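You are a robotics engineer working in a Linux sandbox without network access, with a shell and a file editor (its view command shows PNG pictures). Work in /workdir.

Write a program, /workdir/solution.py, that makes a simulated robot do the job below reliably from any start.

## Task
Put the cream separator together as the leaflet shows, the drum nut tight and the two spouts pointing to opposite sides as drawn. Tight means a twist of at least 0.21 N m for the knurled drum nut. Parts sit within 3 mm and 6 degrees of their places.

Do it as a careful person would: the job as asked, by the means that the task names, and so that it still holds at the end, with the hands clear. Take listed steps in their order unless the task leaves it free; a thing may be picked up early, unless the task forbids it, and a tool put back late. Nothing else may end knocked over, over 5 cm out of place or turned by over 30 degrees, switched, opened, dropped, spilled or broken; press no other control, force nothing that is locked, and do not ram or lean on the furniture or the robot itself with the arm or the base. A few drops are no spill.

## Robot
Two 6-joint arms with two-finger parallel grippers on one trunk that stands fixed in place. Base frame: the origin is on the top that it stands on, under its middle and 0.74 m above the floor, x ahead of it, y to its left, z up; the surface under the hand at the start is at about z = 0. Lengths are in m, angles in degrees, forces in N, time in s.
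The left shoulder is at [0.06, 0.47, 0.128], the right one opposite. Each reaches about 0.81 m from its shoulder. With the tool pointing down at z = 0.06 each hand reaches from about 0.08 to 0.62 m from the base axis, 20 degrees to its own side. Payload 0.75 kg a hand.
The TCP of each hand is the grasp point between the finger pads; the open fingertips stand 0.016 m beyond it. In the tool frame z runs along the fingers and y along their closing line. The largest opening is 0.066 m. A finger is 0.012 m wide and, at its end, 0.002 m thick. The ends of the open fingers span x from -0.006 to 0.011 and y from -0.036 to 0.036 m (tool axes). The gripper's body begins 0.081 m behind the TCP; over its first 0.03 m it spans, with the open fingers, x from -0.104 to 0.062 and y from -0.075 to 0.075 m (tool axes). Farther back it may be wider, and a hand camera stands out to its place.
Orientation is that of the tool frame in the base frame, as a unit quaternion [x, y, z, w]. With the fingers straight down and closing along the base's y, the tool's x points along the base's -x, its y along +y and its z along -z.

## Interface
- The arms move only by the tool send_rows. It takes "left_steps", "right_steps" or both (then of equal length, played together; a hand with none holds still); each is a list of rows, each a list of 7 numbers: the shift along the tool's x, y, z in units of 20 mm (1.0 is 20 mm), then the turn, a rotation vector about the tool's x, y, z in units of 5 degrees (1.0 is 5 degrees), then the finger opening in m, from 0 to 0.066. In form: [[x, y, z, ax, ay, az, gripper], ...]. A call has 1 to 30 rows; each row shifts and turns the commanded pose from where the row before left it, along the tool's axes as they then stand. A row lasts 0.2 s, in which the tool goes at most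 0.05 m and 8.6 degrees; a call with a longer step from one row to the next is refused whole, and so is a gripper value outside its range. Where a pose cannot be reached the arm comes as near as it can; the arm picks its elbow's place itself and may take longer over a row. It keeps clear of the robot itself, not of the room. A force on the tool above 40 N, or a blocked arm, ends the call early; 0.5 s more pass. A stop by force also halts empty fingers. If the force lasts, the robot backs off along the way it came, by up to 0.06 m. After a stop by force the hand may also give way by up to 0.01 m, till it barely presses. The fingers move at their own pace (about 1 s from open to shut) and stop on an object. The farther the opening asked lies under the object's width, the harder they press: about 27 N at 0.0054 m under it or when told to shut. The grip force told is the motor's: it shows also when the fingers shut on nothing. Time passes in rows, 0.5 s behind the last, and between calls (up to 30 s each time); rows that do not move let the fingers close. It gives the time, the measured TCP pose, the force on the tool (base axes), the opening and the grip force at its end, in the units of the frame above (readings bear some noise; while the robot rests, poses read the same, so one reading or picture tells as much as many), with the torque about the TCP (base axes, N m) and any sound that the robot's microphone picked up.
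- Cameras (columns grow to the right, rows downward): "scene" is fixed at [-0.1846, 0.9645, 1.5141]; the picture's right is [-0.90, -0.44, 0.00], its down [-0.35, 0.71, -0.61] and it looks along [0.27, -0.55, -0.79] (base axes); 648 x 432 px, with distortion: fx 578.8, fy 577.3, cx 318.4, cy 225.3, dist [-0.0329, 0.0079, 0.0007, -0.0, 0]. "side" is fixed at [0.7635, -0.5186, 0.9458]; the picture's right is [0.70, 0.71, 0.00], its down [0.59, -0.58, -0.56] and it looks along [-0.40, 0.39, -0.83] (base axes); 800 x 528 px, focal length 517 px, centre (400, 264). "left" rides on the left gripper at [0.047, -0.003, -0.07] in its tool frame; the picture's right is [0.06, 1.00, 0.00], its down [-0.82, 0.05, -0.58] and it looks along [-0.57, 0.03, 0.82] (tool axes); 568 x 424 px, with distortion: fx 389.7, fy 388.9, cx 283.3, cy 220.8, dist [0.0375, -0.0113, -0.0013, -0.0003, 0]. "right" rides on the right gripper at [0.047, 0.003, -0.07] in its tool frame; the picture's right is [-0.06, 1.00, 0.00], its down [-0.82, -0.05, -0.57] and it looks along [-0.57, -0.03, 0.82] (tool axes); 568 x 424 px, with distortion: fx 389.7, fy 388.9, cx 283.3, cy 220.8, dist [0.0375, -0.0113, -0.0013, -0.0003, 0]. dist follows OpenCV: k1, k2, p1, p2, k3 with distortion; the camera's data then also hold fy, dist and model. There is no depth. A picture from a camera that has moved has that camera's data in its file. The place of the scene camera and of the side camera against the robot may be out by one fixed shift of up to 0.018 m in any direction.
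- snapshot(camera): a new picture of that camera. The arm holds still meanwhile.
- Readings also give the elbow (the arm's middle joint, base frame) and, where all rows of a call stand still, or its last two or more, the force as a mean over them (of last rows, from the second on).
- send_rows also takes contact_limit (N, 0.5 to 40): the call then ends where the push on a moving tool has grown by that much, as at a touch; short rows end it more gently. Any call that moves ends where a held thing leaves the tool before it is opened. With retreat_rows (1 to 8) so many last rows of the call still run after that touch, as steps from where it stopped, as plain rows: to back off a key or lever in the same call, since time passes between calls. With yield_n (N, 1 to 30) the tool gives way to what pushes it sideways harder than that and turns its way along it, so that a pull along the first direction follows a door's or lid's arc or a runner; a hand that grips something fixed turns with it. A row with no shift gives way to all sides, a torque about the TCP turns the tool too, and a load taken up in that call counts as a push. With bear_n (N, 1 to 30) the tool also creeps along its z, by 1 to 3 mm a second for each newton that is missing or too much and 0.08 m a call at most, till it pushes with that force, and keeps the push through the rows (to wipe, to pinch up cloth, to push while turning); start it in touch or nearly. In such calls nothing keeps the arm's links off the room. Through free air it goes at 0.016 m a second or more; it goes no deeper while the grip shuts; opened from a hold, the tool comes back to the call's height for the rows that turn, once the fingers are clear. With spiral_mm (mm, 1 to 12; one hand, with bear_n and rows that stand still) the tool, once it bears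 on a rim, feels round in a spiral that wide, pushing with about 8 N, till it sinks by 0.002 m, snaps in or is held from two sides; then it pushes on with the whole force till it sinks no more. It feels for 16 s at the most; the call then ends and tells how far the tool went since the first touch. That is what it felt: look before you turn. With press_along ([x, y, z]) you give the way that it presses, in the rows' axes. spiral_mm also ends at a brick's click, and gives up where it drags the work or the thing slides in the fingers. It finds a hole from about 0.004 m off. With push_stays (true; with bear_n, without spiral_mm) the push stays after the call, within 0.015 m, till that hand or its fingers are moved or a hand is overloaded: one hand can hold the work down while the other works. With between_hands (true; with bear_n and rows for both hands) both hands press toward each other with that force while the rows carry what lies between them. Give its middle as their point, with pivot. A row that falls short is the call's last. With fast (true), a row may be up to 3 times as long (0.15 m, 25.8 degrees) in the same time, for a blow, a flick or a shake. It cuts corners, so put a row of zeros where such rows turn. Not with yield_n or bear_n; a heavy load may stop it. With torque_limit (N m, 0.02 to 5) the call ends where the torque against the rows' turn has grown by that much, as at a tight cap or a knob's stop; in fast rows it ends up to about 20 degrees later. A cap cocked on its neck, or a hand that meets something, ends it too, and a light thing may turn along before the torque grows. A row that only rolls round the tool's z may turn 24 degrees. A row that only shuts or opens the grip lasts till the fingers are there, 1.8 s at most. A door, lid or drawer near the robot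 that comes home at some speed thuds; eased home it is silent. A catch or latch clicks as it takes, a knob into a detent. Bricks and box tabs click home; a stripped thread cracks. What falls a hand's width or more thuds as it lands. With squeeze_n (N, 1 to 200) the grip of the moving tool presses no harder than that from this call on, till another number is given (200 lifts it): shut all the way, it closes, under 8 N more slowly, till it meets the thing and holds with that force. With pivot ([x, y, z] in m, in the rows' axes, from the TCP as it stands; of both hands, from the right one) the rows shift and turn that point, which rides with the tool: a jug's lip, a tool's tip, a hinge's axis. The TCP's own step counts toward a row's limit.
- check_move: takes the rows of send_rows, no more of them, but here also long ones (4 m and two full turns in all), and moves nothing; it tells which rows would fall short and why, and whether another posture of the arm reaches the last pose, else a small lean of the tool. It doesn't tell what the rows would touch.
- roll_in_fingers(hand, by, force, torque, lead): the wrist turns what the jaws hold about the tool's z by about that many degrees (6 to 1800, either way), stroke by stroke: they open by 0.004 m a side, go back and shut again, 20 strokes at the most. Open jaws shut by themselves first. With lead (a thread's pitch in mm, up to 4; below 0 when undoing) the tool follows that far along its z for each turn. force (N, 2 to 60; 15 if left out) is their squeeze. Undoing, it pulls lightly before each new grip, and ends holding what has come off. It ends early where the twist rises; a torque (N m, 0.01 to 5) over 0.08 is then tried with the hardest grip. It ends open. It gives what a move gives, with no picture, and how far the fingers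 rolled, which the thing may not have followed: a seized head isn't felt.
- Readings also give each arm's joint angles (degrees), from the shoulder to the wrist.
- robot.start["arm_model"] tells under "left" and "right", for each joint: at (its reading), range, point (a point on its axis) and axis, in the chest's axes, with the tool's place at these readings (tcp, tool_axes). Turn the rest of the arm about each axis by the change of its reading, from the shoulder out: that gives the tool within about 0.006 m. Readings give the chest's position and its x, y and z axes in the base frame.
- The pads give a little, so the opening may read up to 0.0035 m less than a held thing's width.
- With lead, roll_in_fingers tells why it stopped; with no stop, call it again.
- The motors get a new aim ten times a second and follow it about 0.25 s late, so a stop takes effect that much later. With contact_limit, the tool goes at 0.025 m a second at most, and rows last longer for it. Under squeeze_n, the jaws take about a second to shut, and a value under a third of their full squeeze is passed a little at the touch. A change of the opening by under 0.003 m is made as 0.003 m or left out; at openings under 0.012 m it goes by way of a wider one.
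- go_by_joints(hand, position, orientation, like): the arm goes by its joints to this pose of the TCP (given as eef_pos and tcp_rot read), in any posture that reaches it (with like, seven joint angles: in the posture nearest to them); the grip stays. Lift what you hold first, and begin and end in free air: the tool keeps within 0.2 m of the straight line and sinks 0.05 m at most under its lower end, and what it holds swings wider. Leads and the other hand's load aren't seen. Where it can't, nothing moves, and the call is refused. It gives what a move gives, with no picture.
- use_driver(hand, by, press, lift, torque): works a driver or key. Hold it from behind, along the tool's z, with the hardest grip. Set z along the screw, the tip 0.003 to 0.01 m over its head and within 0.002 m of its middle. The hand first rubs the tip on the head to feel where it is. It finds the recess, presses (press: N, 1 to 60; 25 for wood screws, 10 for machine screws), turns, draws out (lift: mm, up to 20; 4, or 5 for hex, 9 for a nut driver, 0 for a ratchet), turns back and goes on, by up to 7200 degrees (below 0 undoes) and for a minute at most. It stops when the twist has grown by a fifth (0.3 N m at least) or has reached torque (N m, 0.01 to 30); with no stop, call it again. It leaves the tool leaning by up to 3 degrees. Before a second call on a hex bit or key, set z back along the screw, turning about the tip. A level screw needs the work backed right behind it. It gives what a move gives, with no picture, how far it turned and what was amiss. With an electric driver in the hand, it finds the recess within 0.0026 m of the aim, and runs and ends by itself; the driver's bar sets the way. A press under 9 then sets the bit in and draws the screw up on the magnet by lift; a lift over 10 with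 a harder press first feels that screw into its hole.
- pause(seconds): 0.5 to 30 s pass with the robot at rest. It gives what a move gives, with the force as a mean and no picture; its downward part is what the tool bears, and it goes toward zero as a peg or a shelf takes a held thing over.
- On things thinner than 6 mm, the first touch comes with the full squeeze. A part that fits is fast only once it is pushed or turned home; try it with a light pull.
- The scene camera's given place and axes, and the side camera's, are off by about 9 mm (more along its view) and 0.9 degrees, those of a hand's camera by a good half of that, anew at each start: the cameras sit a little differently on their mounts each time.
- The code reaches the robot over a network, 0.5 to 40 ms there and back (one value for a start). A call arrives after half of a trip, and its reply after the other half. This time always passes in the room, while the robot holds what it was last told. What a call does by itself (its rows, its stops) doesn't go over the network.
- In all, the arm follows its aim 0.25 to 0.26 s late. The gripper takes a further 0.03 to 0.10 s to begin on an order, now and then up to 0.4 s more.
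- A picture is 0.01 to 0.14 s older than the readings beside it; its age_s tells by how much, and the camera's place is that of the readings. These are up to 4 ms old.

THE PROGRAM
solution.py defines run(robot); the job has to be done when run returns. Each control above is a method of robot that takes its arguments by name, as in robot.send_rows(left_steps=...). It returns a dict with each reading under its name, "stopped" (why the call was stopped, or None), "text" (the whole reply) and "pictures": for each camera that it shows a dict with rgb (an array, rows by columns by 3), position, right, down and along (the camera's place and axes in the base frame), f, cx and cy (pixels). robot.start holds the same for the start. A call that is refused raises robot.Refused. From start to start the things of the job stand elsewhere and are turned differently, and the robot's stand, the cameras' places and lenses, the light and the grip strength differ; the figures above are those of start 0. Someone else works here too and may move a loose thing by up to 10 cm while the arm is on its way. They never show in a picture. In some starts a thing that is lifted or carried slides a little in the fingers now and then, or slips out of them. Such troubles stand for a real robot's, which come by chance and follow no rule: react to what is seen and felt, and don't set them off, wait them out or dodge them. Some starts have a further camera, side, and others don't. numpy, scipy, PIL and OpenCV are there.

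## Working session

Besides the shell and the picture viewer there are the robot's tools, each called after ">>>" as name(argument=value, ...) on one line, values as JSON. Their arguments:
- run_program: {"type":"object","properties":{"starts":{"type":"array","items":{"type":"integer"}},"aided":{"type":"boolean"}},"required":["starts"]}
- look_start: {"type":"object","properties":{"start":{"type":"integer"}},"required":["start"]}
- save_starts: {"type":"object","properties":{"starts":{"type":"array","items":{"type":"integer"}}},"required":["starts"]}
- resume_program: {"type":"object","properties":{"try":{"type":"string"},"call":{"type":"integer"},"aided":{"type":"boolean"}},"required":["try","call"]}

Start 0 reads:
t: 0.0
left_eef_pos: [0.2916, 0.2021, 0.2748]
left_tcp_rot: [0.001, 1.0, 0.004, -0.003]
left_force: [-0.5, 0.3, -0.6]
left_moment: [0.01, 0.03, -0.04]
left_gripper_width: 0.066
left_grip_force: 0.0
left_joint angles: [49.2, 0.0, 0.0, 81.0, 0.0, 99.6, 49.1]
left_elbow: [0.0991, 0.425, 0.428]
right_eef_pos: [0.3514, -0.0477, 0.2436]
right_tcp_rot: [0.0, 1.0, -0.006, -0.003]
right_force: [-0.2, -0.2, -0.1]
right_moment: [0.03, 0.0, -0.01]
right_gripper_width: 0.066
right_grip_force: 0.2
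right_joint angles: [55.4, 44.2, 0.0, 17.7, 0.0, 119.0, 55.3]
right_elbow: [0.2029, -0.2632, 0.302]
chest position: [0.0001, -0.0, 0.128]
chest axes: [[1.0, -0.0004, 0.0], [0.0004, 1.0, 0.0], [0.0, 0.0, 1.0]]
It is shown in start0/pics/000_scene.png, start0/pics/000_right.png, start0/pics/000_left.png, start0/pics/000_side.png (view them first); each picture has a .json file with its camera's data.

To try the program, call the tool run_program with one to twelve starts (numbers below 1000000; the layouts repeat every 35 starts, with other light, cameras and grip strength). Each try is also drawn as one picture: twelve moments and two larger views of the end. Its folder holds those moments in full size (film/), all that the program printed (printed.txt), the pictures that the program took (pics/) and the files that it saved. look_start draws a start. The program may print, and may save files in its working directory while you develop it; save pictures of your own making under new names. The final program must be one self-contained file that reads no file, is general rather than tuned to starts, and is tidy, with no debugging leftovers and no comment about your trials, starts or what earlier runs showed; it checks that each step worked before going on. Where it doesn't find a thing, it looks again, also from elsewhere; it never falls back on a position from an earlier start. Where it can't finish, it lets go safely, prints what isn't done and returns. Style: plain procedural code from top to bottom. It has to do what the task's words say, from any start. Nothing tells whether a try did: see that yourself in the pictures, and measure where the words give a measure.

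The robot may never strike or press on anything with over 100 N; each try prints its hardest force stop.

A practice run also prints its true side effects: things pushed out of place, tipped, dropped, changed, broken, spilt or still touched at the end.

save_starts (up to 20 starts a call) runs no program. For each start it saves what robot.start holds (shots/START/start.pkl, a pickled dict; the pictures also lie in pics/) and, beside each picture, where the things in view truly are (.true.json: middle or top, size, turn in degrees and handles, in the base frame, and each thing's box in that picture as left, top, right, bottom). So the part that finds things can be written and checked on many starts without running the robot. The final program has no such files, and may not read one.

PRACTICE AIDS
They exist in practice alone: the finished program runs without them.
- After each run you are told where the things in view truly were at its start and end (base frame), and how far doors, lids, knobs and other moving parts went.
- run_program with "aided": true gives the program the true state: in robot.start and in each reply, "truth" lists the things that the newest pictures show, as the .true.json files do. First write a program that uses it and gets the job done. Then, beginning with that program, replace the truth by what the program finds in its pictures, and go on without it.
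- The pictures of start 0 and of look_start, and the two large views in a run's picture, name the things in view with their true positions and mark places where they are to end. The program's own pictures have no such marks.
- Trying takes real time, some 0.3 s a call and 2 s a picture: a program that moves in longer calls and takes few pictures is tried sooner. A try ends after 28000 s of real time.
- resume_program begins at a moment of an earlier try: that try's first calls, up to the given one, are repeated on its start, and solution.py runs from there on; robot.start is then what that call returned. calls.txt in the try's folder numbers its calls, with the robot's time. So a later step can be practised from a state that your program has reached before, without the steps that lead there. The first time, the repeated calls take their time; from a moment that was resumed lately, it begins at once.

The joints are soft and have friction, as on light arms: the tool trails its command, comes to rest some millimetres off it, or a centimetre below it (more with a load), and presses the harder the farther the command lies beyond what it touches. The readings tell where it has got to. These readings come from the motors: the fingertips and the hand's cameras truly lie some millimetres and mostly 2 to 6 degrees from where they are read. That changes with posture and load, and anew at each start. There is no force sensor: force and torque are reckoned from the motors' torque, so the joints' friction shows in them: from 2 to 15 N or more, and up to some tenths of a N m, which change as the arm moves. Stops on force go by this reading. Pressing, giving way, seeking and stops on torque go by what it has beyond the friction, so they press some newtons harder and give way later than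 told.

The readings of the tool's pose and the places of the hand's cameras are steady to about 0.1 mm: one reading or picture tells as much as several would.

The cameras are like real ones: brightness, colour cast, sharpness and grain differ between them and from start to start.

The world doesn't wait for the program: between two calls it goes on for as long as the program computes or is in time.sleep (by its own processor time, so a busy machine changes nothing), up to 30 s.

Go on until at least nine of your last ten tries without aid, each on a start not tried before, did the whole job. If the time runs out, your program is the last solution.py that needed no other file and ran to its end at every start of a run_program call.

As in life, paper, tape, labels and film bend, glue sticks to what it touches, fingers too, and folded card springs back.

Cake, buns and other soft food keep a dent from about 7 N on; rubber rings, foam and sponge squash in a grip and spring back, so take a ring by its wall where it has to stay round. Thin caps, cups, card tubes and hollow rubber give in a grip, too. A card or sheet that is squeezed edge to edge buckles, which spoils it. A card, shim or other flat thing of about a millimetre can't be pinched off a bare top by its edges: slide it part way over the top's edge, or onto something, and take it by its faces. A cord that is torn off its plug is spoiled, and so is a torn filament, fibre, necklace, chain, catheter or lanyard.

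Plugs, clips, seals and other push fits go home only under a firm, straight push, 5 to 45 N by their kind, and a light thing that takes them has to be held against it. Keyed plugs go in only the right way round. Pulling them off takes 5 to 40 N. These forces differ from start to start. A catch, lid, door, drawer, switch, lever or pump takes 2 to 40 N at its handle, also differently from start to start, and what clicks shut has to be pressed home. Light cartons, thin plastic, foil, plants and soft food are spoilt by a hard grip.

```bash
cd /workdir; ls -laR . | head -50; cat start0/pics/*.json; nproc; free -g; python3 -c "import cv2, scipy, numpy, sys; print(cv2.__version__, scipy.__version__, numpy.__version__, sys.version)"; pip list 2>/dev/null
```

```text
.:
total 16
drwxr-xr-x  4 agent agent 4096 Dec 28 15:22 .
drwxr-xr-x 22 root  root  4096 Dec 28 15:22 ..
drwxr-xr-x  2 agent agent 4096 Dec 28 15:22 pics
drwxr-xr-x  3 agent agent 4096 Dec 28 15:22 start0

./pics:
total 8
drwxr-xr-x 2 agent agent 4096 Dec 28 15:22 .
drwxr-xr-x 4 agent agent 4096 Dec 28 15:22 ..

./start0:
total 12
drwxr-xr-x 3 agent agent 4096 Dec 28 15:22 .
drwxr-xr-x 4 agent agent 4096 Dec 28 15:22 ..
drwxr-xr-x 2 agent agent 4096 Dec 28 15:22 pics

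./start0/pics:
total 1688
drwxr-xr-x 2 agent agent   4096 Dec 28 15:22 .
drwxr-xr-x 3 agent agent   4096 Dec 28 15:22 ..
-rw-r--r-- 1 agent agent    276 Jan  1  1970 000_left.json
-rw-r--r-- 1 agent agent 333780 Jan  1  1970 000_left.png
-rw-r--r-- 1 agent agent    281 Jan  1  1970 000_right.json
-rw-r--r-- 1 agent agent 303213 Jan  1  1970 000_right.png
-rw-r--r-- 1 agent agent    272 Jan  1  1970 000_scene.json
-rw-r--r-- 1 agent agent 460144 Jan  1  1970 000_scene.png
-rw-r--r-- 1 agent agent    194 Jan  1  1970 000_side.json
-rw-r--r-- 1 agent agent 596128 Jan  1  1970 000_side.png
{"position": [0.2442, 0.1988, 0.3458], "right": [-0.0597, 0.9981, 0.009], "down": [0.8209, 0.044, 0.5693], "along": [0.5679, 0.0414, -0.8221], "f": 389.7, "cx": 283.3, "cy": 220.8, "fy": 388.9, "dist": [0.0375, -0.0113, -0.0013, -0.0003, 0], "model": "radial", "age_s": 0.023}{"position": [0.3043, -0.0439, 0.3143], "right": [0.0582, 0.9983, -0.0123], "down": [0.8215, -0.0408, 0.5689], "along": [0.5673, -0.0432, -0.8224], "f": 389.7, "cx": 283.3, "cy": 220.8, "fy": 388.9, "dist": [0.0375, -0.0113, -0.0013, -0.0003, 0], "model": "radial", "age_s": 0.051}{"position": [-0.1846, 0.9645, 1.5141], "right": [-0.898, -0.4399, 0.0], "down": [-0.3473, 0.709, -0.6138], "along": [0.27, -0.5512, -0.7895], "f": 578.8, "cx": 318.4, "cy": 225.3, "fy": 577.3, "dist": [-0.0329, 0.0079, 0.0007, -0.0, 0], "model": "radial", "age_s": 0.034}{"position": [0.7635, -0.5186, 0.9458], "right": [0.6997, 0.7144, 0.0], "down": [0.592, -0.5797, -0.5599], "along": [-0.4, 0.3918, -0.8286], "f": 517.4, "cx": 400.0, "cy": 264.0, "age_s": 0.023}2
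               total        used        free      shared  buff/cache   available
Mem:               3           0           3           0           0           3
Swap:              0           0           0
4.12.0 1.16.1 2.3.5 3.13.15 (main, Aug  5 2026, 12:25:43) [GCC 15.3.0]
```

View /workdir/start0/pics/000_scene.png

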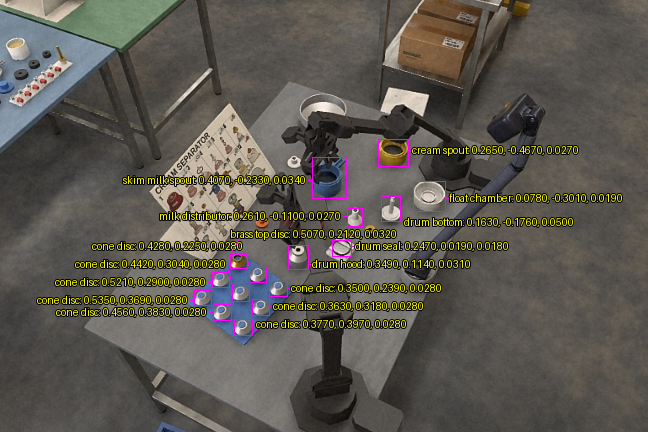

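View /workdir/start0/pics/000_right.png

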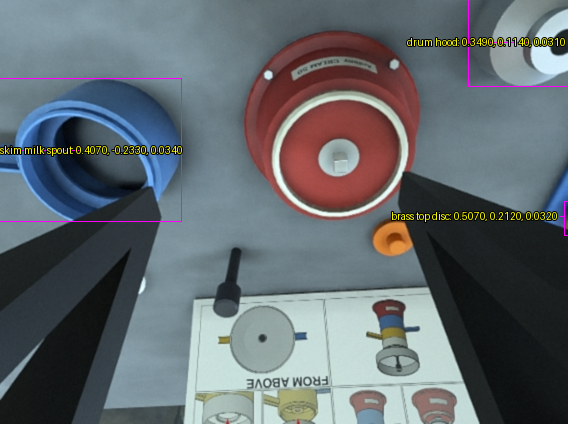

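View /workdir/start0/pics/000_left.png

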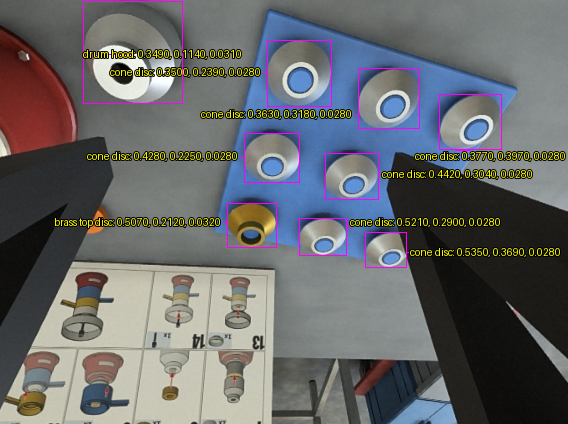

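View /workdir/start0/pics/000_side.png

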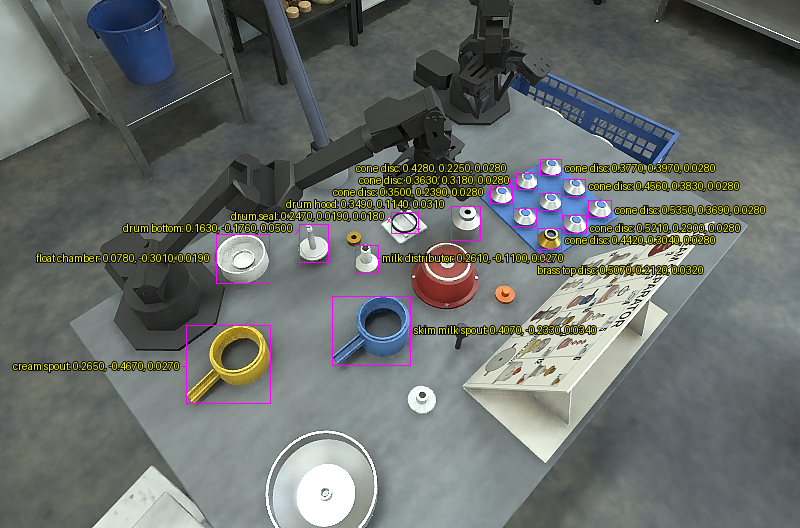

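>>> save_starts(starts=[0,1,2,3,4,5,6,7,8,9,10,11,12,13,14,15,16,17,18,19])

```text
shots/0: start.pkl, pics/000_scene.true.json, pics/000_right.true.json, pics/000_left.true.json, pics/000_side.true.json
shots/1: start.pkl, pics/000_scene.true.json, pics/000_right.true.json, pics/000_left.true.json, pics/000_side.true.json
shots/2: start.pkl, pics/000_scene.true.json, pics/000_right.true.json, pics/000_left.true.json, pics/000_side.true.json
shots/3: start.pkl, pics/000_scene.true.json, pics/000_right.true.json, pics/000_left.true.json, pics/000_side.true.json
shots/4: start.pkl, pics/000_scene.true.json, pics/000_right.true.json, pics/000_left.true.json, pics/000_side.true.json
shots/5: start.pkl, pics/000_scene.true.json, pics/000_right.true.json, pics/000_left.true.json, pics/000_side.true.json
shots/6: start.pkl, pics/000_scene.true.json, pics/000_right.true.json, pics/000_left.true.json, pics/000_side.true.json
shots/7: start.pkl, pics/000_scene.true.json, pics/000_right.true.json, pics/000_left.true.json, pics/000_side.true.json
shots/8: start.pkl, pics/000_scene.true.json, pics/000_right.true.json, pics/000_left.true.json, pics/000_side.true.json
shots/9: start.pkl, pics/000_scene.true.json, pics/000_right.true.json, pics/000_left.true.json, pics/000_side.true.json
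shots/10: start.pkl, pics/000_scene.true.json, pics/000_right.true.json, pics/000_left.true.json, pics/000_side.true.json
shots/11: start.pkl, pics/000_scene.true.json, pics/000_right.true.json, pics/000_left.true.json, pics/000_side.true.json
shots/12: start.pkl, pics/000_scene.true.json, pics/000_right.true.json, pics/000_left.true.json, pics/000_side.true.json
shots/13: start.pkl, pics/000_scene.true.json, pics/000_right.true.json, pics/000_left.true.json, pics/000_side.true.json
shots/14: start.pkl, pics/000_scene.true.json, pics/000_right.true.json, pics/000_left.true.json, pics/000_side.true.json
shots/15: start.pkl, pics/000_scene.true.json, pics/000_right.true.json, pics/000_left.true.json, pics/000_side.true.json
shots/16: start.pkl, pics/000_scene.true.json, pics/000_right.true.json, pics/000_left.true.json, pics/000_side.true.json
shots/17: start.pkl, pics/000_scene.true.json, pics/000_right.true.json, pics/000_left.true.json, pics/000_side.true.json
shots/18: start.pkl, pics/000_scene.true.json, pics/000_right.true.json, pics/000_left.true.json, pics/000_side.true.json
shots/19: start.pkl, pics/000_scene.true.json, pics/000_right.true.json, pics/000_left.true.json, pics/000_side.true.json
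```

>>> look_start(start=1)

```text
t: 0.0
left_eef_pos: [0.3445, 0.2377, 0.2458]
left_tcp_rot: [0.001, 1.0, 0.004, -0.003]
left_force: [0.0, 0.2, -0.2]
left_moment: [0.01, -0.01, 0.01]
left_gripper_width: 0.0659
left_grip_force: 0.1
left_joint angles: [39.2, 2.0, 0.0, 84.2, 0.0, 94.5, 39.1]
left_elbow: [0.1141, 0.426, 0.4261]
right_eef_pos: [0.3329, -0.1208, 0.2451]
right_tcp_rot: [0.0, 1.0, -0.005, -0.003]
right_force: [-0.4, 0.3, 1.1]
right_moment: [0.0, -0.02, -0.02]
right_gripper_width: 0.0659
right_grip_force: 0.0
right_joint angles: [52.0, 18.1, 0.0, 62.3, 0.0, 100.4, 51.9]
right_elbow: [0.1518, -0.3521, 0.395]
chest position: [0.0001, 0.0004, 0.1278]
chest axes: [[1.0, -0.0004, 0.0], [0.0004, 1.0, 0.0], [0.0, 0.0, 1.0]]
pictures: runs/002_start1/pics/000_scene.png, runs/002_start1/pics/000_right.png, runs/002_start1/pics/000_left.png, runs/002_start1/pics/000_side.png
```

```bash
cd /workdir; ls shots/0 shots/0/pics; cat shots/0/pics/000_side.true.json; echo; cat shots/0/pics/000_right.true.json; python3 -c "
import pickle
d=pickle.load(open('shots/0/start.pkl','rb'))
for k,v in d.items():
    if k=='pictures':
        for c,p in v.items(): print(c,{kk:(vv if kk!='rgb' else vv.shape) for kk,vv in p.items()})
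    else: print(k,':',v)
"
```

```text
shots/0:
pics
start.pkl

shots/0/pics:
000_left.json
000_left.png
000_left.true.json
000_right.json
000_right.png
000_right.true.json
000_scene.json
000_scene.png
000_scene.true.json
000_side.json
000_side.png
000_side.true.json
{"time_s": 0.0, "things": [{"name": "drum bottom", "centre": [0.163, -0.176, 0.05], "size": [0.064, 0.064, 0.1], "yaw": 3.0, "tilt": 0, "foot_top_z": [0.0, 0.1], "box": [299, 224, 328, 262]}, {"name": "drum seal", "centre": [0.247, 0.019, 0.018], "size": [0.06, 0.06, 0.004], "yaw": -97.0, "tilt": 0, "foot_top_z": [0.016, 0.02], "box": [391, 212, 418, 233]}, {"name": "milk distributor", "centre": [0.261, -0.11, 0.027], "size": [0.05, 0.05, 0.054], "yaw": -168.0, "tilt": 0, "foot_top_z": [0.0, 0.054], "box": [355, 245, 378, 272]}, {"name": "cone disc", "centre": [0.377, 0.397, 0.028], "size": [0.051, 0.051, 0.015], "yaw": -100.0, "tilt": 0, "foot_top_z": [0.021, 0.036], "box": [540, 159, 561, 175]}, {"name": "cone disc", "centre": [0.363, 0.318, 0.028], "size": [0.051, 0.051, 0.015], "yaw": -100.0, "tilt": 0, "foot_top_z": [0.021, 0.036], "box": [516, 173, 537, 189]}, {"name": "cone disc", "centre": [0.35, 0.239, 0.028], "size": [0.051, 0.051, 0.015], "yaw": -100.0, "tilt": 0, "foot_top_z": [0.021, 0.036], "box": [490, 186, 512, 203]}, {"name": "cone disc", "centre": [0.456, 0.383, 0.028], "size": [0.051, 0.051, 0.015], "yaw": -100.0, "tilt": 0, "foot_top_z": [0.021, 0.036], "box": [563, 179, 585, 196]}, {"name": "cone disc", "centre": [0.442, 0.304, 0.028], "size": [0.051, 0.051, 0.015], "yaw": -100.0, "tilt": 0, "foot_top_z": [0.021, 0.036], "box": [539, 193, 561, 210]}, {"name": "cone disc", "centre": [0.428, 0.225, 0.028], "size": [0.051, 0.051, 0.015], "yaw": -100.0, "tilt": 0, "foot_top_z": [0.021, 0.036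], "box": [513, 208, 536, 226]}, {"name": "cone disc", "centre": [0.535, 0.369, 0.028], "size": [0.051, 0.051, 0.015], "yaw": -100.0, "tilt": 0, "foot_top_z": [0.021, 0.036], "box": [588, 200, 611, 217]}, {"name": "cone disc", "centre": [0.521, 0.29, 0.028], "size": [0.051, 0.051, 0.015], "yaw": -100.0, "tilt": 0, "foot_top_z": [0.021, 0.036], "box": [563, 215, 586, 233]}, {"name": "brass top disc", "centre": [0.507, 0.212, 0.032], "size": [0.051, 0.051, 0.023], "yaw": -100.0, "tilt": 0, "foot_top_z": [0.021, 0.044], "box": [537, 228, 561, 249]}, {"name": "drum hood", "centre": [0.349, 0.114, 0.031], "size": [0.062, 0.062, 0.062], "yaw": 168.0, "tilt": 0, "foot_top_z": [0.0, 0.062], "box": [451, 206, 480, 240]}, {"name": "skim milk spout", "centre": [0.407, -0.233, 0.034], "size": [0.167, 0.102, 0.067], "yaw": -95.0, "tilt": 0, "foot_top_z": [0.0, 0.067], "box": [332, 296, 410, 365]}, {"name": "cream spout", "centre": [0.265, -0.467, 0.027], "size": [0.167, 0.102, 0.053], "yaw": -88.0, "tilt": 0, "foot_top_z": [0.0, 0.053], "box": [186, 325, 270, 403]}, {"name": "float chamber", "centre": [0.078, -0.301, 0.019], "size": [0.102, 0.102, 0.038], "yaw": 57.0, "tilt": 0, "foot_top_z": [0.0, 0.038], "box": [216, 234, 269, 283]}]}
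{"time_s": 0.0, "things": [{"name": "drum bottom", "centre": [0.163, -0.176, 0.05], "size": [0.064, 0.064, 0.1], "yaw": 3.0, "tilt": 0, "foot_top_z": [0.0, 0.1]}, {"name": "drum seal", "centre": [0.247, 0.019, 0.018], "size": [0.06, 0.06, 0.004], "yaw": -97.0, "tilt": 0, "foot_top_z": [0.016, 0.02]}, {"name": "milk distributor", "centre": [0.261, -0.11, 0.027], "size": [0.05, 0.05, 0.054], "yaw": -168.0, "tilt": 0, "foot_top_z": [0.0, 0.054]}, {"name": "cone disc", "centre": [0.377, 0.397, 0.028], "size": [0.051, 0.051, 0.015], "yaw": -100.0, "tilt": 0, "foot_top_z": [0.021, 0.036]}, {"name": "cone disc", "centre": [0.363, 0.318, 0.028], "size": [0.051, 0.051, 0.015], "yaw": -100.0, "tilt": 0, "foot_top_z": [0.021, 0.036]}, {"name": "cone disc", "centre": [0.35, 0.239, 0.028], "size": [0.051, 0.051, 0.015], "yaw": -100.0, "tilt": 0, "foot_top_z": [0.021, 0.036]}, {"name": "cone disc", "centre": [0.456, 0.383, 0.028], "size": [0.051, 0.051, 0.015], "yaw": -100.0, "tilt": 0, "foot_top_z": [0.021, 0.036]}, {"name": "cone disc", "centre": [0.442, 0.304, 0.028], "size": [0.051, 0.051, 0.015], "yaw": -100.0, "tilt": 0, "foot_top_z": [0.021, 0.036]}, {"name": "cone disc", "centre": [0.428, 0.225, 0.028], "size": [0.051, 0.051, 0.015], "yaw": -100.0, "tilt": 0, "foot_top_z": [0.021, 0.036]}, {"name": "cone disc", "centre": [0.535, 0.369, 0.028], "size": [0.051, 0.051, 0.015], "yaw": -100.0, "tilt": 0, "foot_top_z": [0.021, 0.036]}, {"name": "cone disc", "centre": [0.521, 0.29, 0.028], "size": [0.051, 0.051, 0.015], "yaw": -100.0, "tilt": 0, "foot_top_z": [0.021, 0.036]}, {"name": "brass top disc", "centre": [0.507, 0.212, 0.032], "size": [0.051, 0.051, 0.023], "yaw": -100.0, "tilt": 0, "foot_top_z": [0.021, 0.044], "box": [564, 201, 584, 235]}, {"name": "drum hood", "centre": [0.349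, 0.114, 0.031], "size": [0.062, 0.062, 0.062], "yaw": 168.0, "tilt": 0, "foot_top_z": [0.0, 0.062], "box": [468, -4, 587, 86]}, {"name": "skim milk spout", "centre": [0.407, -0.233, 0.034], "size": [0.167, 0.102, 0.067], "yaw": -95.0, "tilt": 0, "foot_top_z": [0.0, 0.067], "box": [-19, 78, 181, 221]}, {"name": "cream spout", "centre": [0.265, -0.467, 0.027], "size": [0.167, 0.102, 0.053], "yaw": -88.0, "tilt": 0, "foot_top_z": [0.0, 0.053]}, {"name": "float chamber", "centre": [0.078, -0.301, 0.019], "size": [0.102, 0.102, 0.038], "yaw": 57.0, "tilt": 0, "foot_top_z": [0.0, 0.038]}]}stopped : None
text : t: 0.0
left_eef_pos: [0.2916, 0.2021, 0.2748]
left_tcp_rot: [0.001, 1.0, 0.004, -0.003]
left_force: [-0.5, 0.3, -0.6]
left_moment: [0.01, 0.03, -0.04]
left_gripper_width: 0.066
left_grip_force: 0.0
left_joint angles: [49.2, 0.0, 0.0, 81.0, 0.0, 99.6, 49.1]
left_elbow: [0.0991, 0.425, 0.428]
right_eef_pos: [0.3514, -0.0477, 0.2436]
right_tcp_rot: [0.0, 1.0, -0.006, -0.003]
right_force: [-0.2, -0.2, -0.1]
right_moment: [0.03, 0.0, -0.01]
right_gripper_width: 0.066
right_grip_force: 0.2
right_joint angles: [55.4, 44.2, 0.0, 17.7, 0.0, 119.0, 55.3]
right_elbow: [0.2029, -0.2632, 0.302]
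chest position: [0.0001, -0.0, 0.128]
chest axes: [[1.0, -0.0004, 0.0], [0.0004, 1.0, 0.0], [0.0, 0.0, 1.0]]
t : 0.0
left_eef_pos : [0.2916, 0.2021, 0.2748]
left_tcp_rot : [0.001, 1.0, 0.004, -0.003]
left_force : [-0.5, 0.3, -0.6]
left_moment : [0.01, 0.03, -0.04]
left_gripper_width : 0.066
left_grip_force : 0.0
left_joint angles : [49.2, 0.0, 0.0, 81.0, 0.0, 99.6, 49.1]
left_elbow : [0.0991, 0.425, 0.428]
right_eef_pos : [0.3514, -0.0477, 0.2436]
right_tcp_rot : [0.0, 1.0, -0.006, -0.003]
right_force : [-0.2, -0.2, -0.1]
right_moment : [0.03, 0.0, -0.01]
right_gripper_width : 0.066
right_grip_force : 0.2
right_joint angles : [55.4, 44.2, 0.0, 17.7, 0.0, 119.0, 55.3]
right_elbow : [0.2029, -0.2632, 0.302]
chest position : [0.0001, -0.0, 0.128]
chest axes : [[1.0, -0.0004, 0.0], [0.0004, 1.0, 0.0], [0.0, 0.0, 1.0]]
scene {'position': array([-0.1846,  0.9645,  1.5141]), 'right': array([-0.898 , -0.4399,  0.    ]), 'down': array([-0.3473,  0.709 , -0.6138]), 'along': array([ 0.27  , -0.5512, -0.7895]), 'f': 578.8, 'cx': 318.4, 'cy': 225.3, 'fy': 577.3, 'dist': array([-0.0329,  0.0079,  0.0007, -0.    ,  0.    ]), 'model': 'radial', 'age_s': 0.034, 'rgb': (432, 648, 3)}
right {'position': array([ 0.3043, -0.0439,  0.3143]), 'right': array([ 0.0582,  0.9983, -0.0123]), 'down': array([ 0.8215, -0.0408,  0.5689]), 'along': array([ 0.5673, -0.0432, -0.8224]), 'f': 389.7, 'cx': 283.3, 'cy': 220.8, 'fy': 388.9, 'dist': array([ 0.0375, -0.0113, -0.0013, -0.0003,  0.    ]), 'model': 'radial', 'age_s': 0.051, 'rgb': (424, 568, 3)}
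left {'position': array([0.2442, 0.1988, 0.3458]), 'right': array([-0.0597,  0.9981,  0.009 ]), 'down': array([0.8209, 0.044 , 0.5693]), 'along': array([ 0.5679,  0.0414, -0.8221]), 'f': 389.7, 'cx': 283.3, 'cy': 220.8, 'fy': 388.9, 'dist': array([ 0.0375, -0.0113, -0.0013, -0.0003,  0.    ]), 'model': 'radial', 'age_s': 0.023, 'rgb': (424, 568, 3)}
side {'position': array([ 0.7635, -0.5186,  0.9458]), 'right': array([0.6997, 0.7144, 0.    ]), 'down': array([ 0.592 , -0.5797, -0.5599]), 'along': array([-0.4   ,  0.3918, -0.8286]), 'f': 517.4, 'cx': 400.0, 'cy': 264.0, 'age_s': 0.023, 'rgb': (528, 800, 3)}
arm_model : {'left': {'at': [49.15, 0.04, 0.0, 81.03, 0.0, 99.58, 49.07], 'range': [[-175.0, 175.0], [-104.0, 70.0], [0.0, 0.0], [2.0, 178.0], [-175.0, 175.0], [-105.0, 126.0], [-175.0, 175.0]], 'point': [[0.06, 0.47, -0.048], [0.06, 0.47, 0.0], [0.06, 0.47, 0.0], [0.0991, 0.4248, 0.3], [0.2283, 0.2754, 0.3311], [0.2929, 0.2006, 0.3466], [0.2921, 0.2015, 0.2419]], 'axis': [[0.0, 0.0, -1.0], [0.7565, 0.654, 0.0], [0.0, 0.0, 0.0], [0.7565, 0.654, 0.0], [-0.6461, 0.7473, -0.1553], [0.7565, 0.654, 0.0], [0.0074, -0.0085, 0.9999]], 'slides': [False, False, False, False, False, False, False], 'tcp': [0.2915, 0.2023, 0.1469], 'tool_axes': [[-1.0, 0.0007, 0.0066], [0.0007, 1.0, 0.0085], [-0.0066, 0.0085, -0.9999]]}, 'right': {'at': [55.39, 44.16, 0.0, 17.66, 0.01, 119.02, 55.31], 'range': [[-175.0, 175.0], [-104.0, 70.0], [0.0, 0.0], [2.0, 178.0], [-175.0, 175.0], [-105.0, 126.0], [-175.0, 175.0]], 'point': [[0.06, -0.47, -0.048], [0.06, -0.47, 0.0], [0.06, -0.47, 0.0], [0.203, -0.2628, 0.1738], [0.3031, -0.1177, 0.2682], [0.3531, -0.0452, 0.3154], [0.3522, -0.0464, 0.2107]], 'axis': [[0.0, 0.0, 1.0], [-0.8231, 0.5679, 0.0], [0.0, 0.0, 0.0], [-0.8231, 0.5679, 0.0], [0.5006, 0.7255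, 0.4722], [-0.8231, 0.5679, 0.0001], [-0.0085, -0.0121, -0.9999]], 'slides': [False, False, False, False, False, False, False], 'tcp': [0.3515, -0.0476, 0.1157], 'tool_axes': [[-1.0, -0.0007, 0.0077], [-0.0008, 0.9999, -0.0121], [-0.0077, -0.0121, -0.9999]]}}
```

View /workdir/runs/002_start1/pics/000_scene.png

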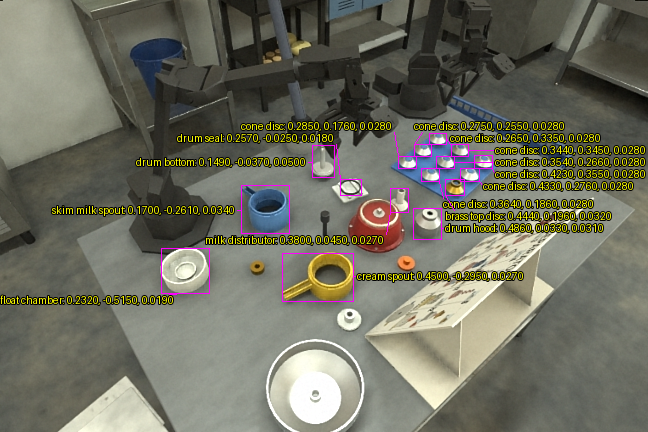

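View /workdir/runs/002_start1/pics/000_side.png

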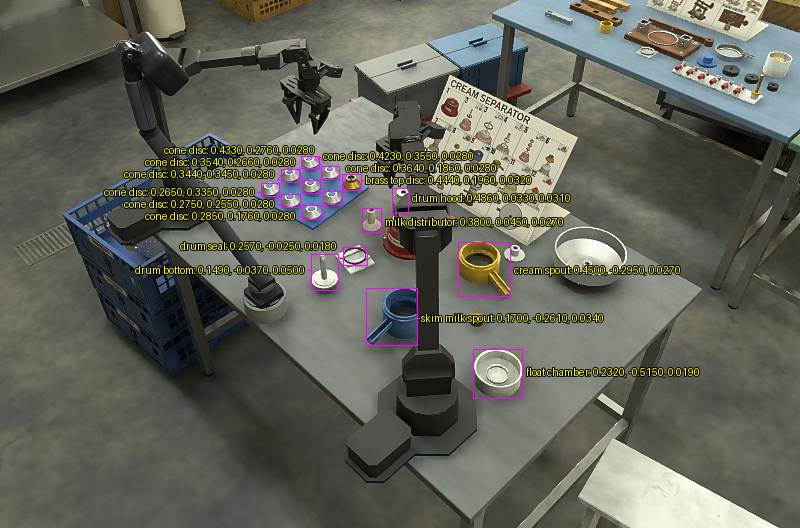

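>>> save_starts(starts=[20,21,22,23,24,25,26,27,28,29,30,31,32,33,34])

```text
shots/20: start.pkl, pics/000_scene.true.json, pics/000_right.true.json, pics/000_left.true.json, pics/000_side.true.json
shots/21: start.pkl, pics/000_scene.true.json, pics/000_right.true.json, pics/000_left.true.json, pics/000_side.true.json
shots/22: start.pkl, pics/000_scene.true.json, pics/000_right.true.json, pics/000_left.true.json, pics/000_side.true.json
shots/23: start.pkl, pics/000_scene.true.json, pics/000_right.true.json, pics/000_left.true.json, pics/000_side.true.json
shots/24: start.pkl, pics/000_scene.true.json, pics/000_right.true.json, pics/000_left.true.json, pics/000_side.true.json
shots/25: start.pkl, pics/000_scene.true.json, pics/000_right.true.json, pics/000_left.true.json, pics/000_side.true.json
shots/26: start.pkl, pics/000_scene.true.json, pics/000_right.true.json, pics/000_left.true.json, pics/000_side.true.json
shots/27: start.pkl, pics/000_scene.true.json, pics/000_right.true.json, pics/000_left.true.json, pics/000_side.true.json
shots/28: start.pkl, pics/000_scene.true.json, pics/000_right.true.json, pics/000_left.true.json, pics/000_side.true.json
shots/29: start.pkl, pics/000_scene.true.json, pics/000_right.true.json, pics/000_left.true.json, pics/000_side.true.json
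shots/30: start.pkl, pics/000_scene.true.json, pics/000_right.true.json, pics/000_left.true.json, pics/000_side.true.json
shots/31: start.pkl, pics/000_scene.true.json, pics/000_right.true.json, pics/000_left.true.json, pics/000_side.true.json
shots/32: start.pkl, pics/000_scene.true.json, pics/000_right.true.json, pics/000_left.true.json, pics/000_side.true.json
shots/33: start.pkl, pics/000_scene.true.json, pics/000_right.true.json, pics/000_left.true.json, pics/000_side.true.json
shots/34: start.pkl, pics/000_scene.true.json, pics/000_right.true.json, pics/000_left.true.json, pics/000_side.true.json
```

```bash
cd /workdir; python3 -c "
import pickle,json,glob,numpy as np
for s in range(35):
    d=pickle.load(open(f'shots/{s}/start.pkl','rb'))
    print(s,{c:(np.round(p['position'],2).tolist(),p['rgb'].shape[:2],round(p['f'])) for c,p in d['pictures'].items() if c in('scene','side')}, d['pictures']['left']['rgb'].shape[:2],d['pictures']['left']['f'], d['arm_model']['left']['point'][1], d['chest position'])
names=set()
for f in glob.glob('shots/*/pics/*.true.json'):
    for t in json.load(open(f))['things']: names.add((t['name'],tuple(t['size']),tuple(t['foot_top_z'])))
for n in sorted(names): print(n)
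"
```

```text
0 {'scene': ([-0.18, 0.96, 1.51], (432, 648), 579), 'side': ([0.76, -0.52, 0.95], (528, 800), 517)} (424, 568) 389.7 [0.06, 0.47, 0.0] [0.0001, -0.0, 0.128]
1 {'scene': ([0.85, -0.62, 0.8], (432, 648), 408), 'side': ([-0.59, -1.05, 1.28], (528, 800), 725)} (424, 568) 389.7 [0.06, 0.47, 0.0] [0.0001, 0.0004, 0.1278]
2 {'scene': ([-0.04, -0.49, 0.97], (432, 648), 442), 'side': ([0.85, 0.62, 0.68], (528, 800), 584)} (424, 568) 389.7 [0.06, 0.47, 0.0] [-0.0001, 0.0, 0.128]
3 {'scene': ([-0.01, 0.75, 1.22], (432, 648), 578), 'side': ([-0.39, -0.84, 1.51], (528, 800), 725)} (424, 568) 389.7 [0.06, 0.47, 0.0] [0.0001, -0.0, 0.1281]
4 {'scene': ([-0.32, -1.1, 1.5], (432, 648), 579), 'side': ([-0.06, -0.68, 0.93], (528, 800), 538)} (424, 568) 389.7 [0.06, 0.47, 0.0] [0.0, -0.0, 0.1279]
5 {'scene': ([0.98, -0.53, 0.83], (432, 648), 524), 'side': ([-0.36, -1.31, 1.35], (528, 800), 725)} (424, 568) 389.7 [0.06, 0.47, 0.0] [-0.0001, 0.0001, 0.1282]
6 {'scene': ([1.0, 0.44, 1.15], (432, 648), 579), 'side': ([0.03, -0.7, 0.83], (528, 800), 498)} (424, 568) 389.7 [0.06, 0.47, 0.0] [0.0001, -0.0002, 0.1278]
7 {'scene': ([0.7, 0.6, 0.81], (432, 648), 434), 'side': ([-0.15, 0.47, 0.87], (528, 800), 725)} (424, 568) 389.7 [0.06, 0.47, 0.0] [0.0001, 0.0001, 0.1279]
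8 {'scene': ([0.84, -0.72, 0.75], (432, 648), 426), 'side': ([-0.31, -1.34, 1.25], (528, 800), 725)} (424, 568) 389.7 [0.06, 0.47, 0.0] [0.0, -0.0002, 0.1279]
9 {'scene': ([0.58, -1.12, 0.94], (432, 648), 579), 'side': ([0.15, 0.64, 0.74], (528, 800), 631)} (424, 568) 389.7 [0.06, 0.47, 0.0] [-0.0001, 0.0, 0.1279]
10 {'scene': ([1.24, -0.77, 0.96], (432, 648), 579), 'side': ([-0.64, 1.38, 1.48], (528, 800), 725)} (424, 568) 389.7 [0.06, 0.47, 0.0] [-0.0001, 0.0, 0.1281]
11 {'scene': ([0.63, 0.69, 0.71], (432, 648), 466), 'side': ([-0.38, -0.87, 1.58], (528, 800), 725)} (424, 568) 389.7 [0.06, 0.47, 0.0] [-0.0001, 0.0002, 0.1278]
12 {'scene': ([0.84, -0.54, 0.92], (432, 648), 440), 'side': ([-0.41, -1.08, 1.47], (528, 800), 725)} (424, 568) 389.7 [0.06, 0.47, 0.0] [-0.0001, 0.0001, 0.128]
13 {'scene': ([1.2, 0.38, 1.04], (432, 648), 579), 'side': ([-0.64, -1.22, 1.29], (528, 800), 725)} (424, 568) 389.7 [0.06, 0.47, 0.0] [0.0001, 0.0, 0.1282]
14 {'scene': ([0.98, -0.58, 1.24], (432, 648), 562), 'side': ([-0.32, -1.01, 1.55], (528, 800), 725)} (424, 568) 389.7 [0.06, 0.47, 0.0] [-0.0, 0.0, 0.128]
15 {'scene': ([-0.5, -1.08, 1.31], (432, 648), 579), 'side': ([0.75, 0.47, 0.81], (528, 800), 557)} (424, 568) 389.7 [0.06, 0.47, 0.0] [0.0, 0.0001, 0.1281]
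16 {'scene': ([-0.59, -1.24, 1.22], (432, 648), 579), 'side': ([0.89, -0.59, 0.81], (528, 800), 566)} (424, 568) 389.7 [0.06, 0.47, 0.0] [-0.0002, 0.0, 0.128]
17 {'scene': ([-0.13, -0.43, 0.93], (432, 648), 486), 'side': ([-0.98, -1.28, 1.44], (528, 800), 725)} (424, 568) 389.7 [0.06, 0.47, 0.0] [-0.0, 0.0, 0.128]
18 {'scene': ([1.03, 0.0, 0.84], (432, 648), 473), 'side': ([-0.45, -1.16, 1.33], (528, 800), 725)} (424, 568) 389.7 [0.06, 0.47, 0.0] [-0.0, 0.0001, 0.1282]
19 {'scene': ([-0.39, -0.82, 1.13], (432, 648), 579), 'side': ([0.91, 0.28, 0.88], (528, 800), 604)} (424, 568) 389.7 [0.06, 0.47, 0.0] [0.0001, -0.0, 0.1281]
20 {'scene': ([0.0, -0.48, 1.0], (432, 648), 486), 'side': ([-0.45, 0.98, 1.44], (528, 800), 725)} (424, 568) 389.7 [0.06, 0.47, 0.0] [0.0002, 0.0, 0.128]
21 {'scene': ([-0.14, 1.04, 1.33], (432, 648), 579), 'side': ([0.14, 0.45, 0.93], (528, 800), 593)} (424, 568) 389.7 [0.06, 0.47, 0.0] [0.0, 0.0002, 0.1279]
22 {'scene': ([-0.38, -0.65, 1.19], (432, 648), 579), 'side': ([-0.2, 0.41, 0.93], (528, 800), 630)} (424, 568) 389.7 [0.06, 0.47, 0.0] [0.0001, -0.0001, 0.1279]
23 {'scene': ([0.8, -0.63, 0.9], (432, 648), 406), 'side': ([-0.18, -1.28, 1.43], (528, 800), 725)} (424, 568) 389.7 [0.06, 0.47, 0.0] [0.0001, 0.0001, 0.128]
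24 {'scene': ([0.94, -0.53, 0.75], (432, 648), 529), 'side': ([-0.53, 1.17, 1.17], (528, 800), 725)} (424, 568) 389.7 [0.06, 0.47, 0.0] [0.0001, -0.0001, 0.1279]
25 {'scene': ([0.96, 0.47, 0.76], (432, 648), 474), 'side': ([0.01, 1.1, 0.96], (528, 800), 725)} (424, 568) 389.7 [0.06, 0.47, 0.0] [-0.0002, -0.0001, 0.128]
26 {'scene': ([-0.06, -0.55, 0.93], (432, 648), 421), 'side': ([-0.35, -0.93, 1.51], (528, 800), 725)} (424, 568) 389.7 [0.06, 0.47, 0.0] [-0.0, -0.0001, 0.1279]
27 {'scene': ([0.78, 0.42, 0.9], (432, 648), 446), 'side': ([0.15, -0.86, 0.66], (528, 800), 592)} (424, 568) 389.7 [0.06, 0.47, 0.0] [0.0, 0.0001, 0.128]
28 {'scene': ([0.82, 0.63, 0.71], (432, 648), 434), 'side': ([0.06, -1.02, 0.72], (528, 800), 612)} (424, 568) 389.7 [0.06, 0.47, 0.0] [0.0002, -0.0001, 0.128]
29 {'scene': ([-0.22, 0.42, 0.78], (432, 648), 563), 'side': ([0.8, 0.39, 0.89], (528, 800), 591)} (424, 568) 389.7 [0.06, 0.47, 0.0] [-0.0001, -0.0, 0.1282]
30 {'scene': ([-0.07, 0.85, 1.0], (432, 648), 579), 'side': ([0.92, -0.65, 0.79], (528, 800), 615)} (424, 568) 389.7 [0.06, 0.47, 0.0] [-0.0, 0.0, 0.128]
31 {'scene': ([-0.0, -0.65, 0.9], (432, 648), 412), 'side': ([-0.23, -1.13, 1.43], (528, 800), 725)} (424, 568) 389.7 [0.06, 0.47, 0.0] [0.0001, -0.0, 0.1281]
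32 {'scene': ([-0.11, 0.31, 0.96], (432, 648), 459), 'side': ([0.75, 0.35, 0.94], (528, 800), 602)} (424, 568) 389.7 [0.06, 0.47, 0.0] [-0.0002, -0.0001, 0.1279]
33 {'scene': ([-0.27, -0.77, 1.31], (432, 648), 579), 'side': ([-0.22, 0.66, 1.31], (528, 800), 725)} (424, 568) 389.7 [0.06, 0.47, 0.0] [0.0, 0.0001, 0.1279]
34 {'scene': ([-0.19, 0.44, 0.87], (432, 648), 568), 'side': ([0.77, 0.31, 0.87], (528, 800), 568)} (424, 568) 389.7 [0.06, 0.47, 0.0] [-0.0001, 0.0002, 0.1279]
('brass top disc', (0.051, 0.051, 0.023), (0.021, 0.044))
('cone disc', (0.051, 0.051, 0.015), (0.021, 0.036))
('cream spout', (0.167, 0.102, 0.053), (0.0, 0.053))
('drum bottom', (0.064, 0.064, 0.1), (0.0, 0.1))
('drum hood', (0.062, 0.062, 0.062), (0.0, 0.062))
('drum seal', (0.06, 0.06, 0.004), (0.016, 0.02))
('float chamber', (0.102, 0.102, 0.038), (0.0, 0.038))
('milk distributor', (0.05, 0.05, 0.054), (0.0, 0.054))
('skim milk spout', (0.167, 0.102, 0.067), (0.0, 0.067))
```

```bash
cd /workdir; mkdir -p dev/v; cat > dev/mont.py <<'EOF'
import sys, cv2, numpy as np
def mont(ims, cols, w=None, labels=None):
    if w:
        ims=[cv2.resize(i,(w,int(round(i.shape[0]*w/i.shape[1]))),interpolation=cv2.INTER_AREA if w<i.shape[1] else cv2.INTER_CUBIC) for i in ims]
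    H=max(i.shape[0] for i in ims); W=max(i.shape[1] for i in ims)
    rows=(len(ims)+cols-1)//cols
    out=np.zeros((rows*H,cols*W,3),np.uint8)
    for k,i in enumerate(ims):
        r,c=divmod(k,cols); out[r*H:r*H+i.shape[0],c*W:c*W+i.shape[1]]=i
        if labels: cv2.putText(out,str(labels[k]),(c*W+3,r*H+14),0,0.45,(0,0,0),3); cv2.putText(out,str(labels[k]),(c*W+3,r*H+14),0,0.45,(0,255,255),1)
    return out
if __name__=='__main__':
    out,cols,w=sys.argv[1],int(sys.argv[2]),int(sys.argv[3])
    fs=sys.argv[4:]
    cv2.imwrite(out,mont([cv2.imread(f) for f in fs],cols,w or None,[f.split('/')[-1][:-4] if 'shots' not in f else f.split('/')[1] for f in fs]))
EOF
python3 dev/mont.py dev/v/a.png 2 0 shots/{2,7,9,21}/pics/000_side.png; python3 dev/mont.py dev/v/b.png 2 0 shots/{22,27,28,4}/pics/000_side.png
```

```text
(no output)
```

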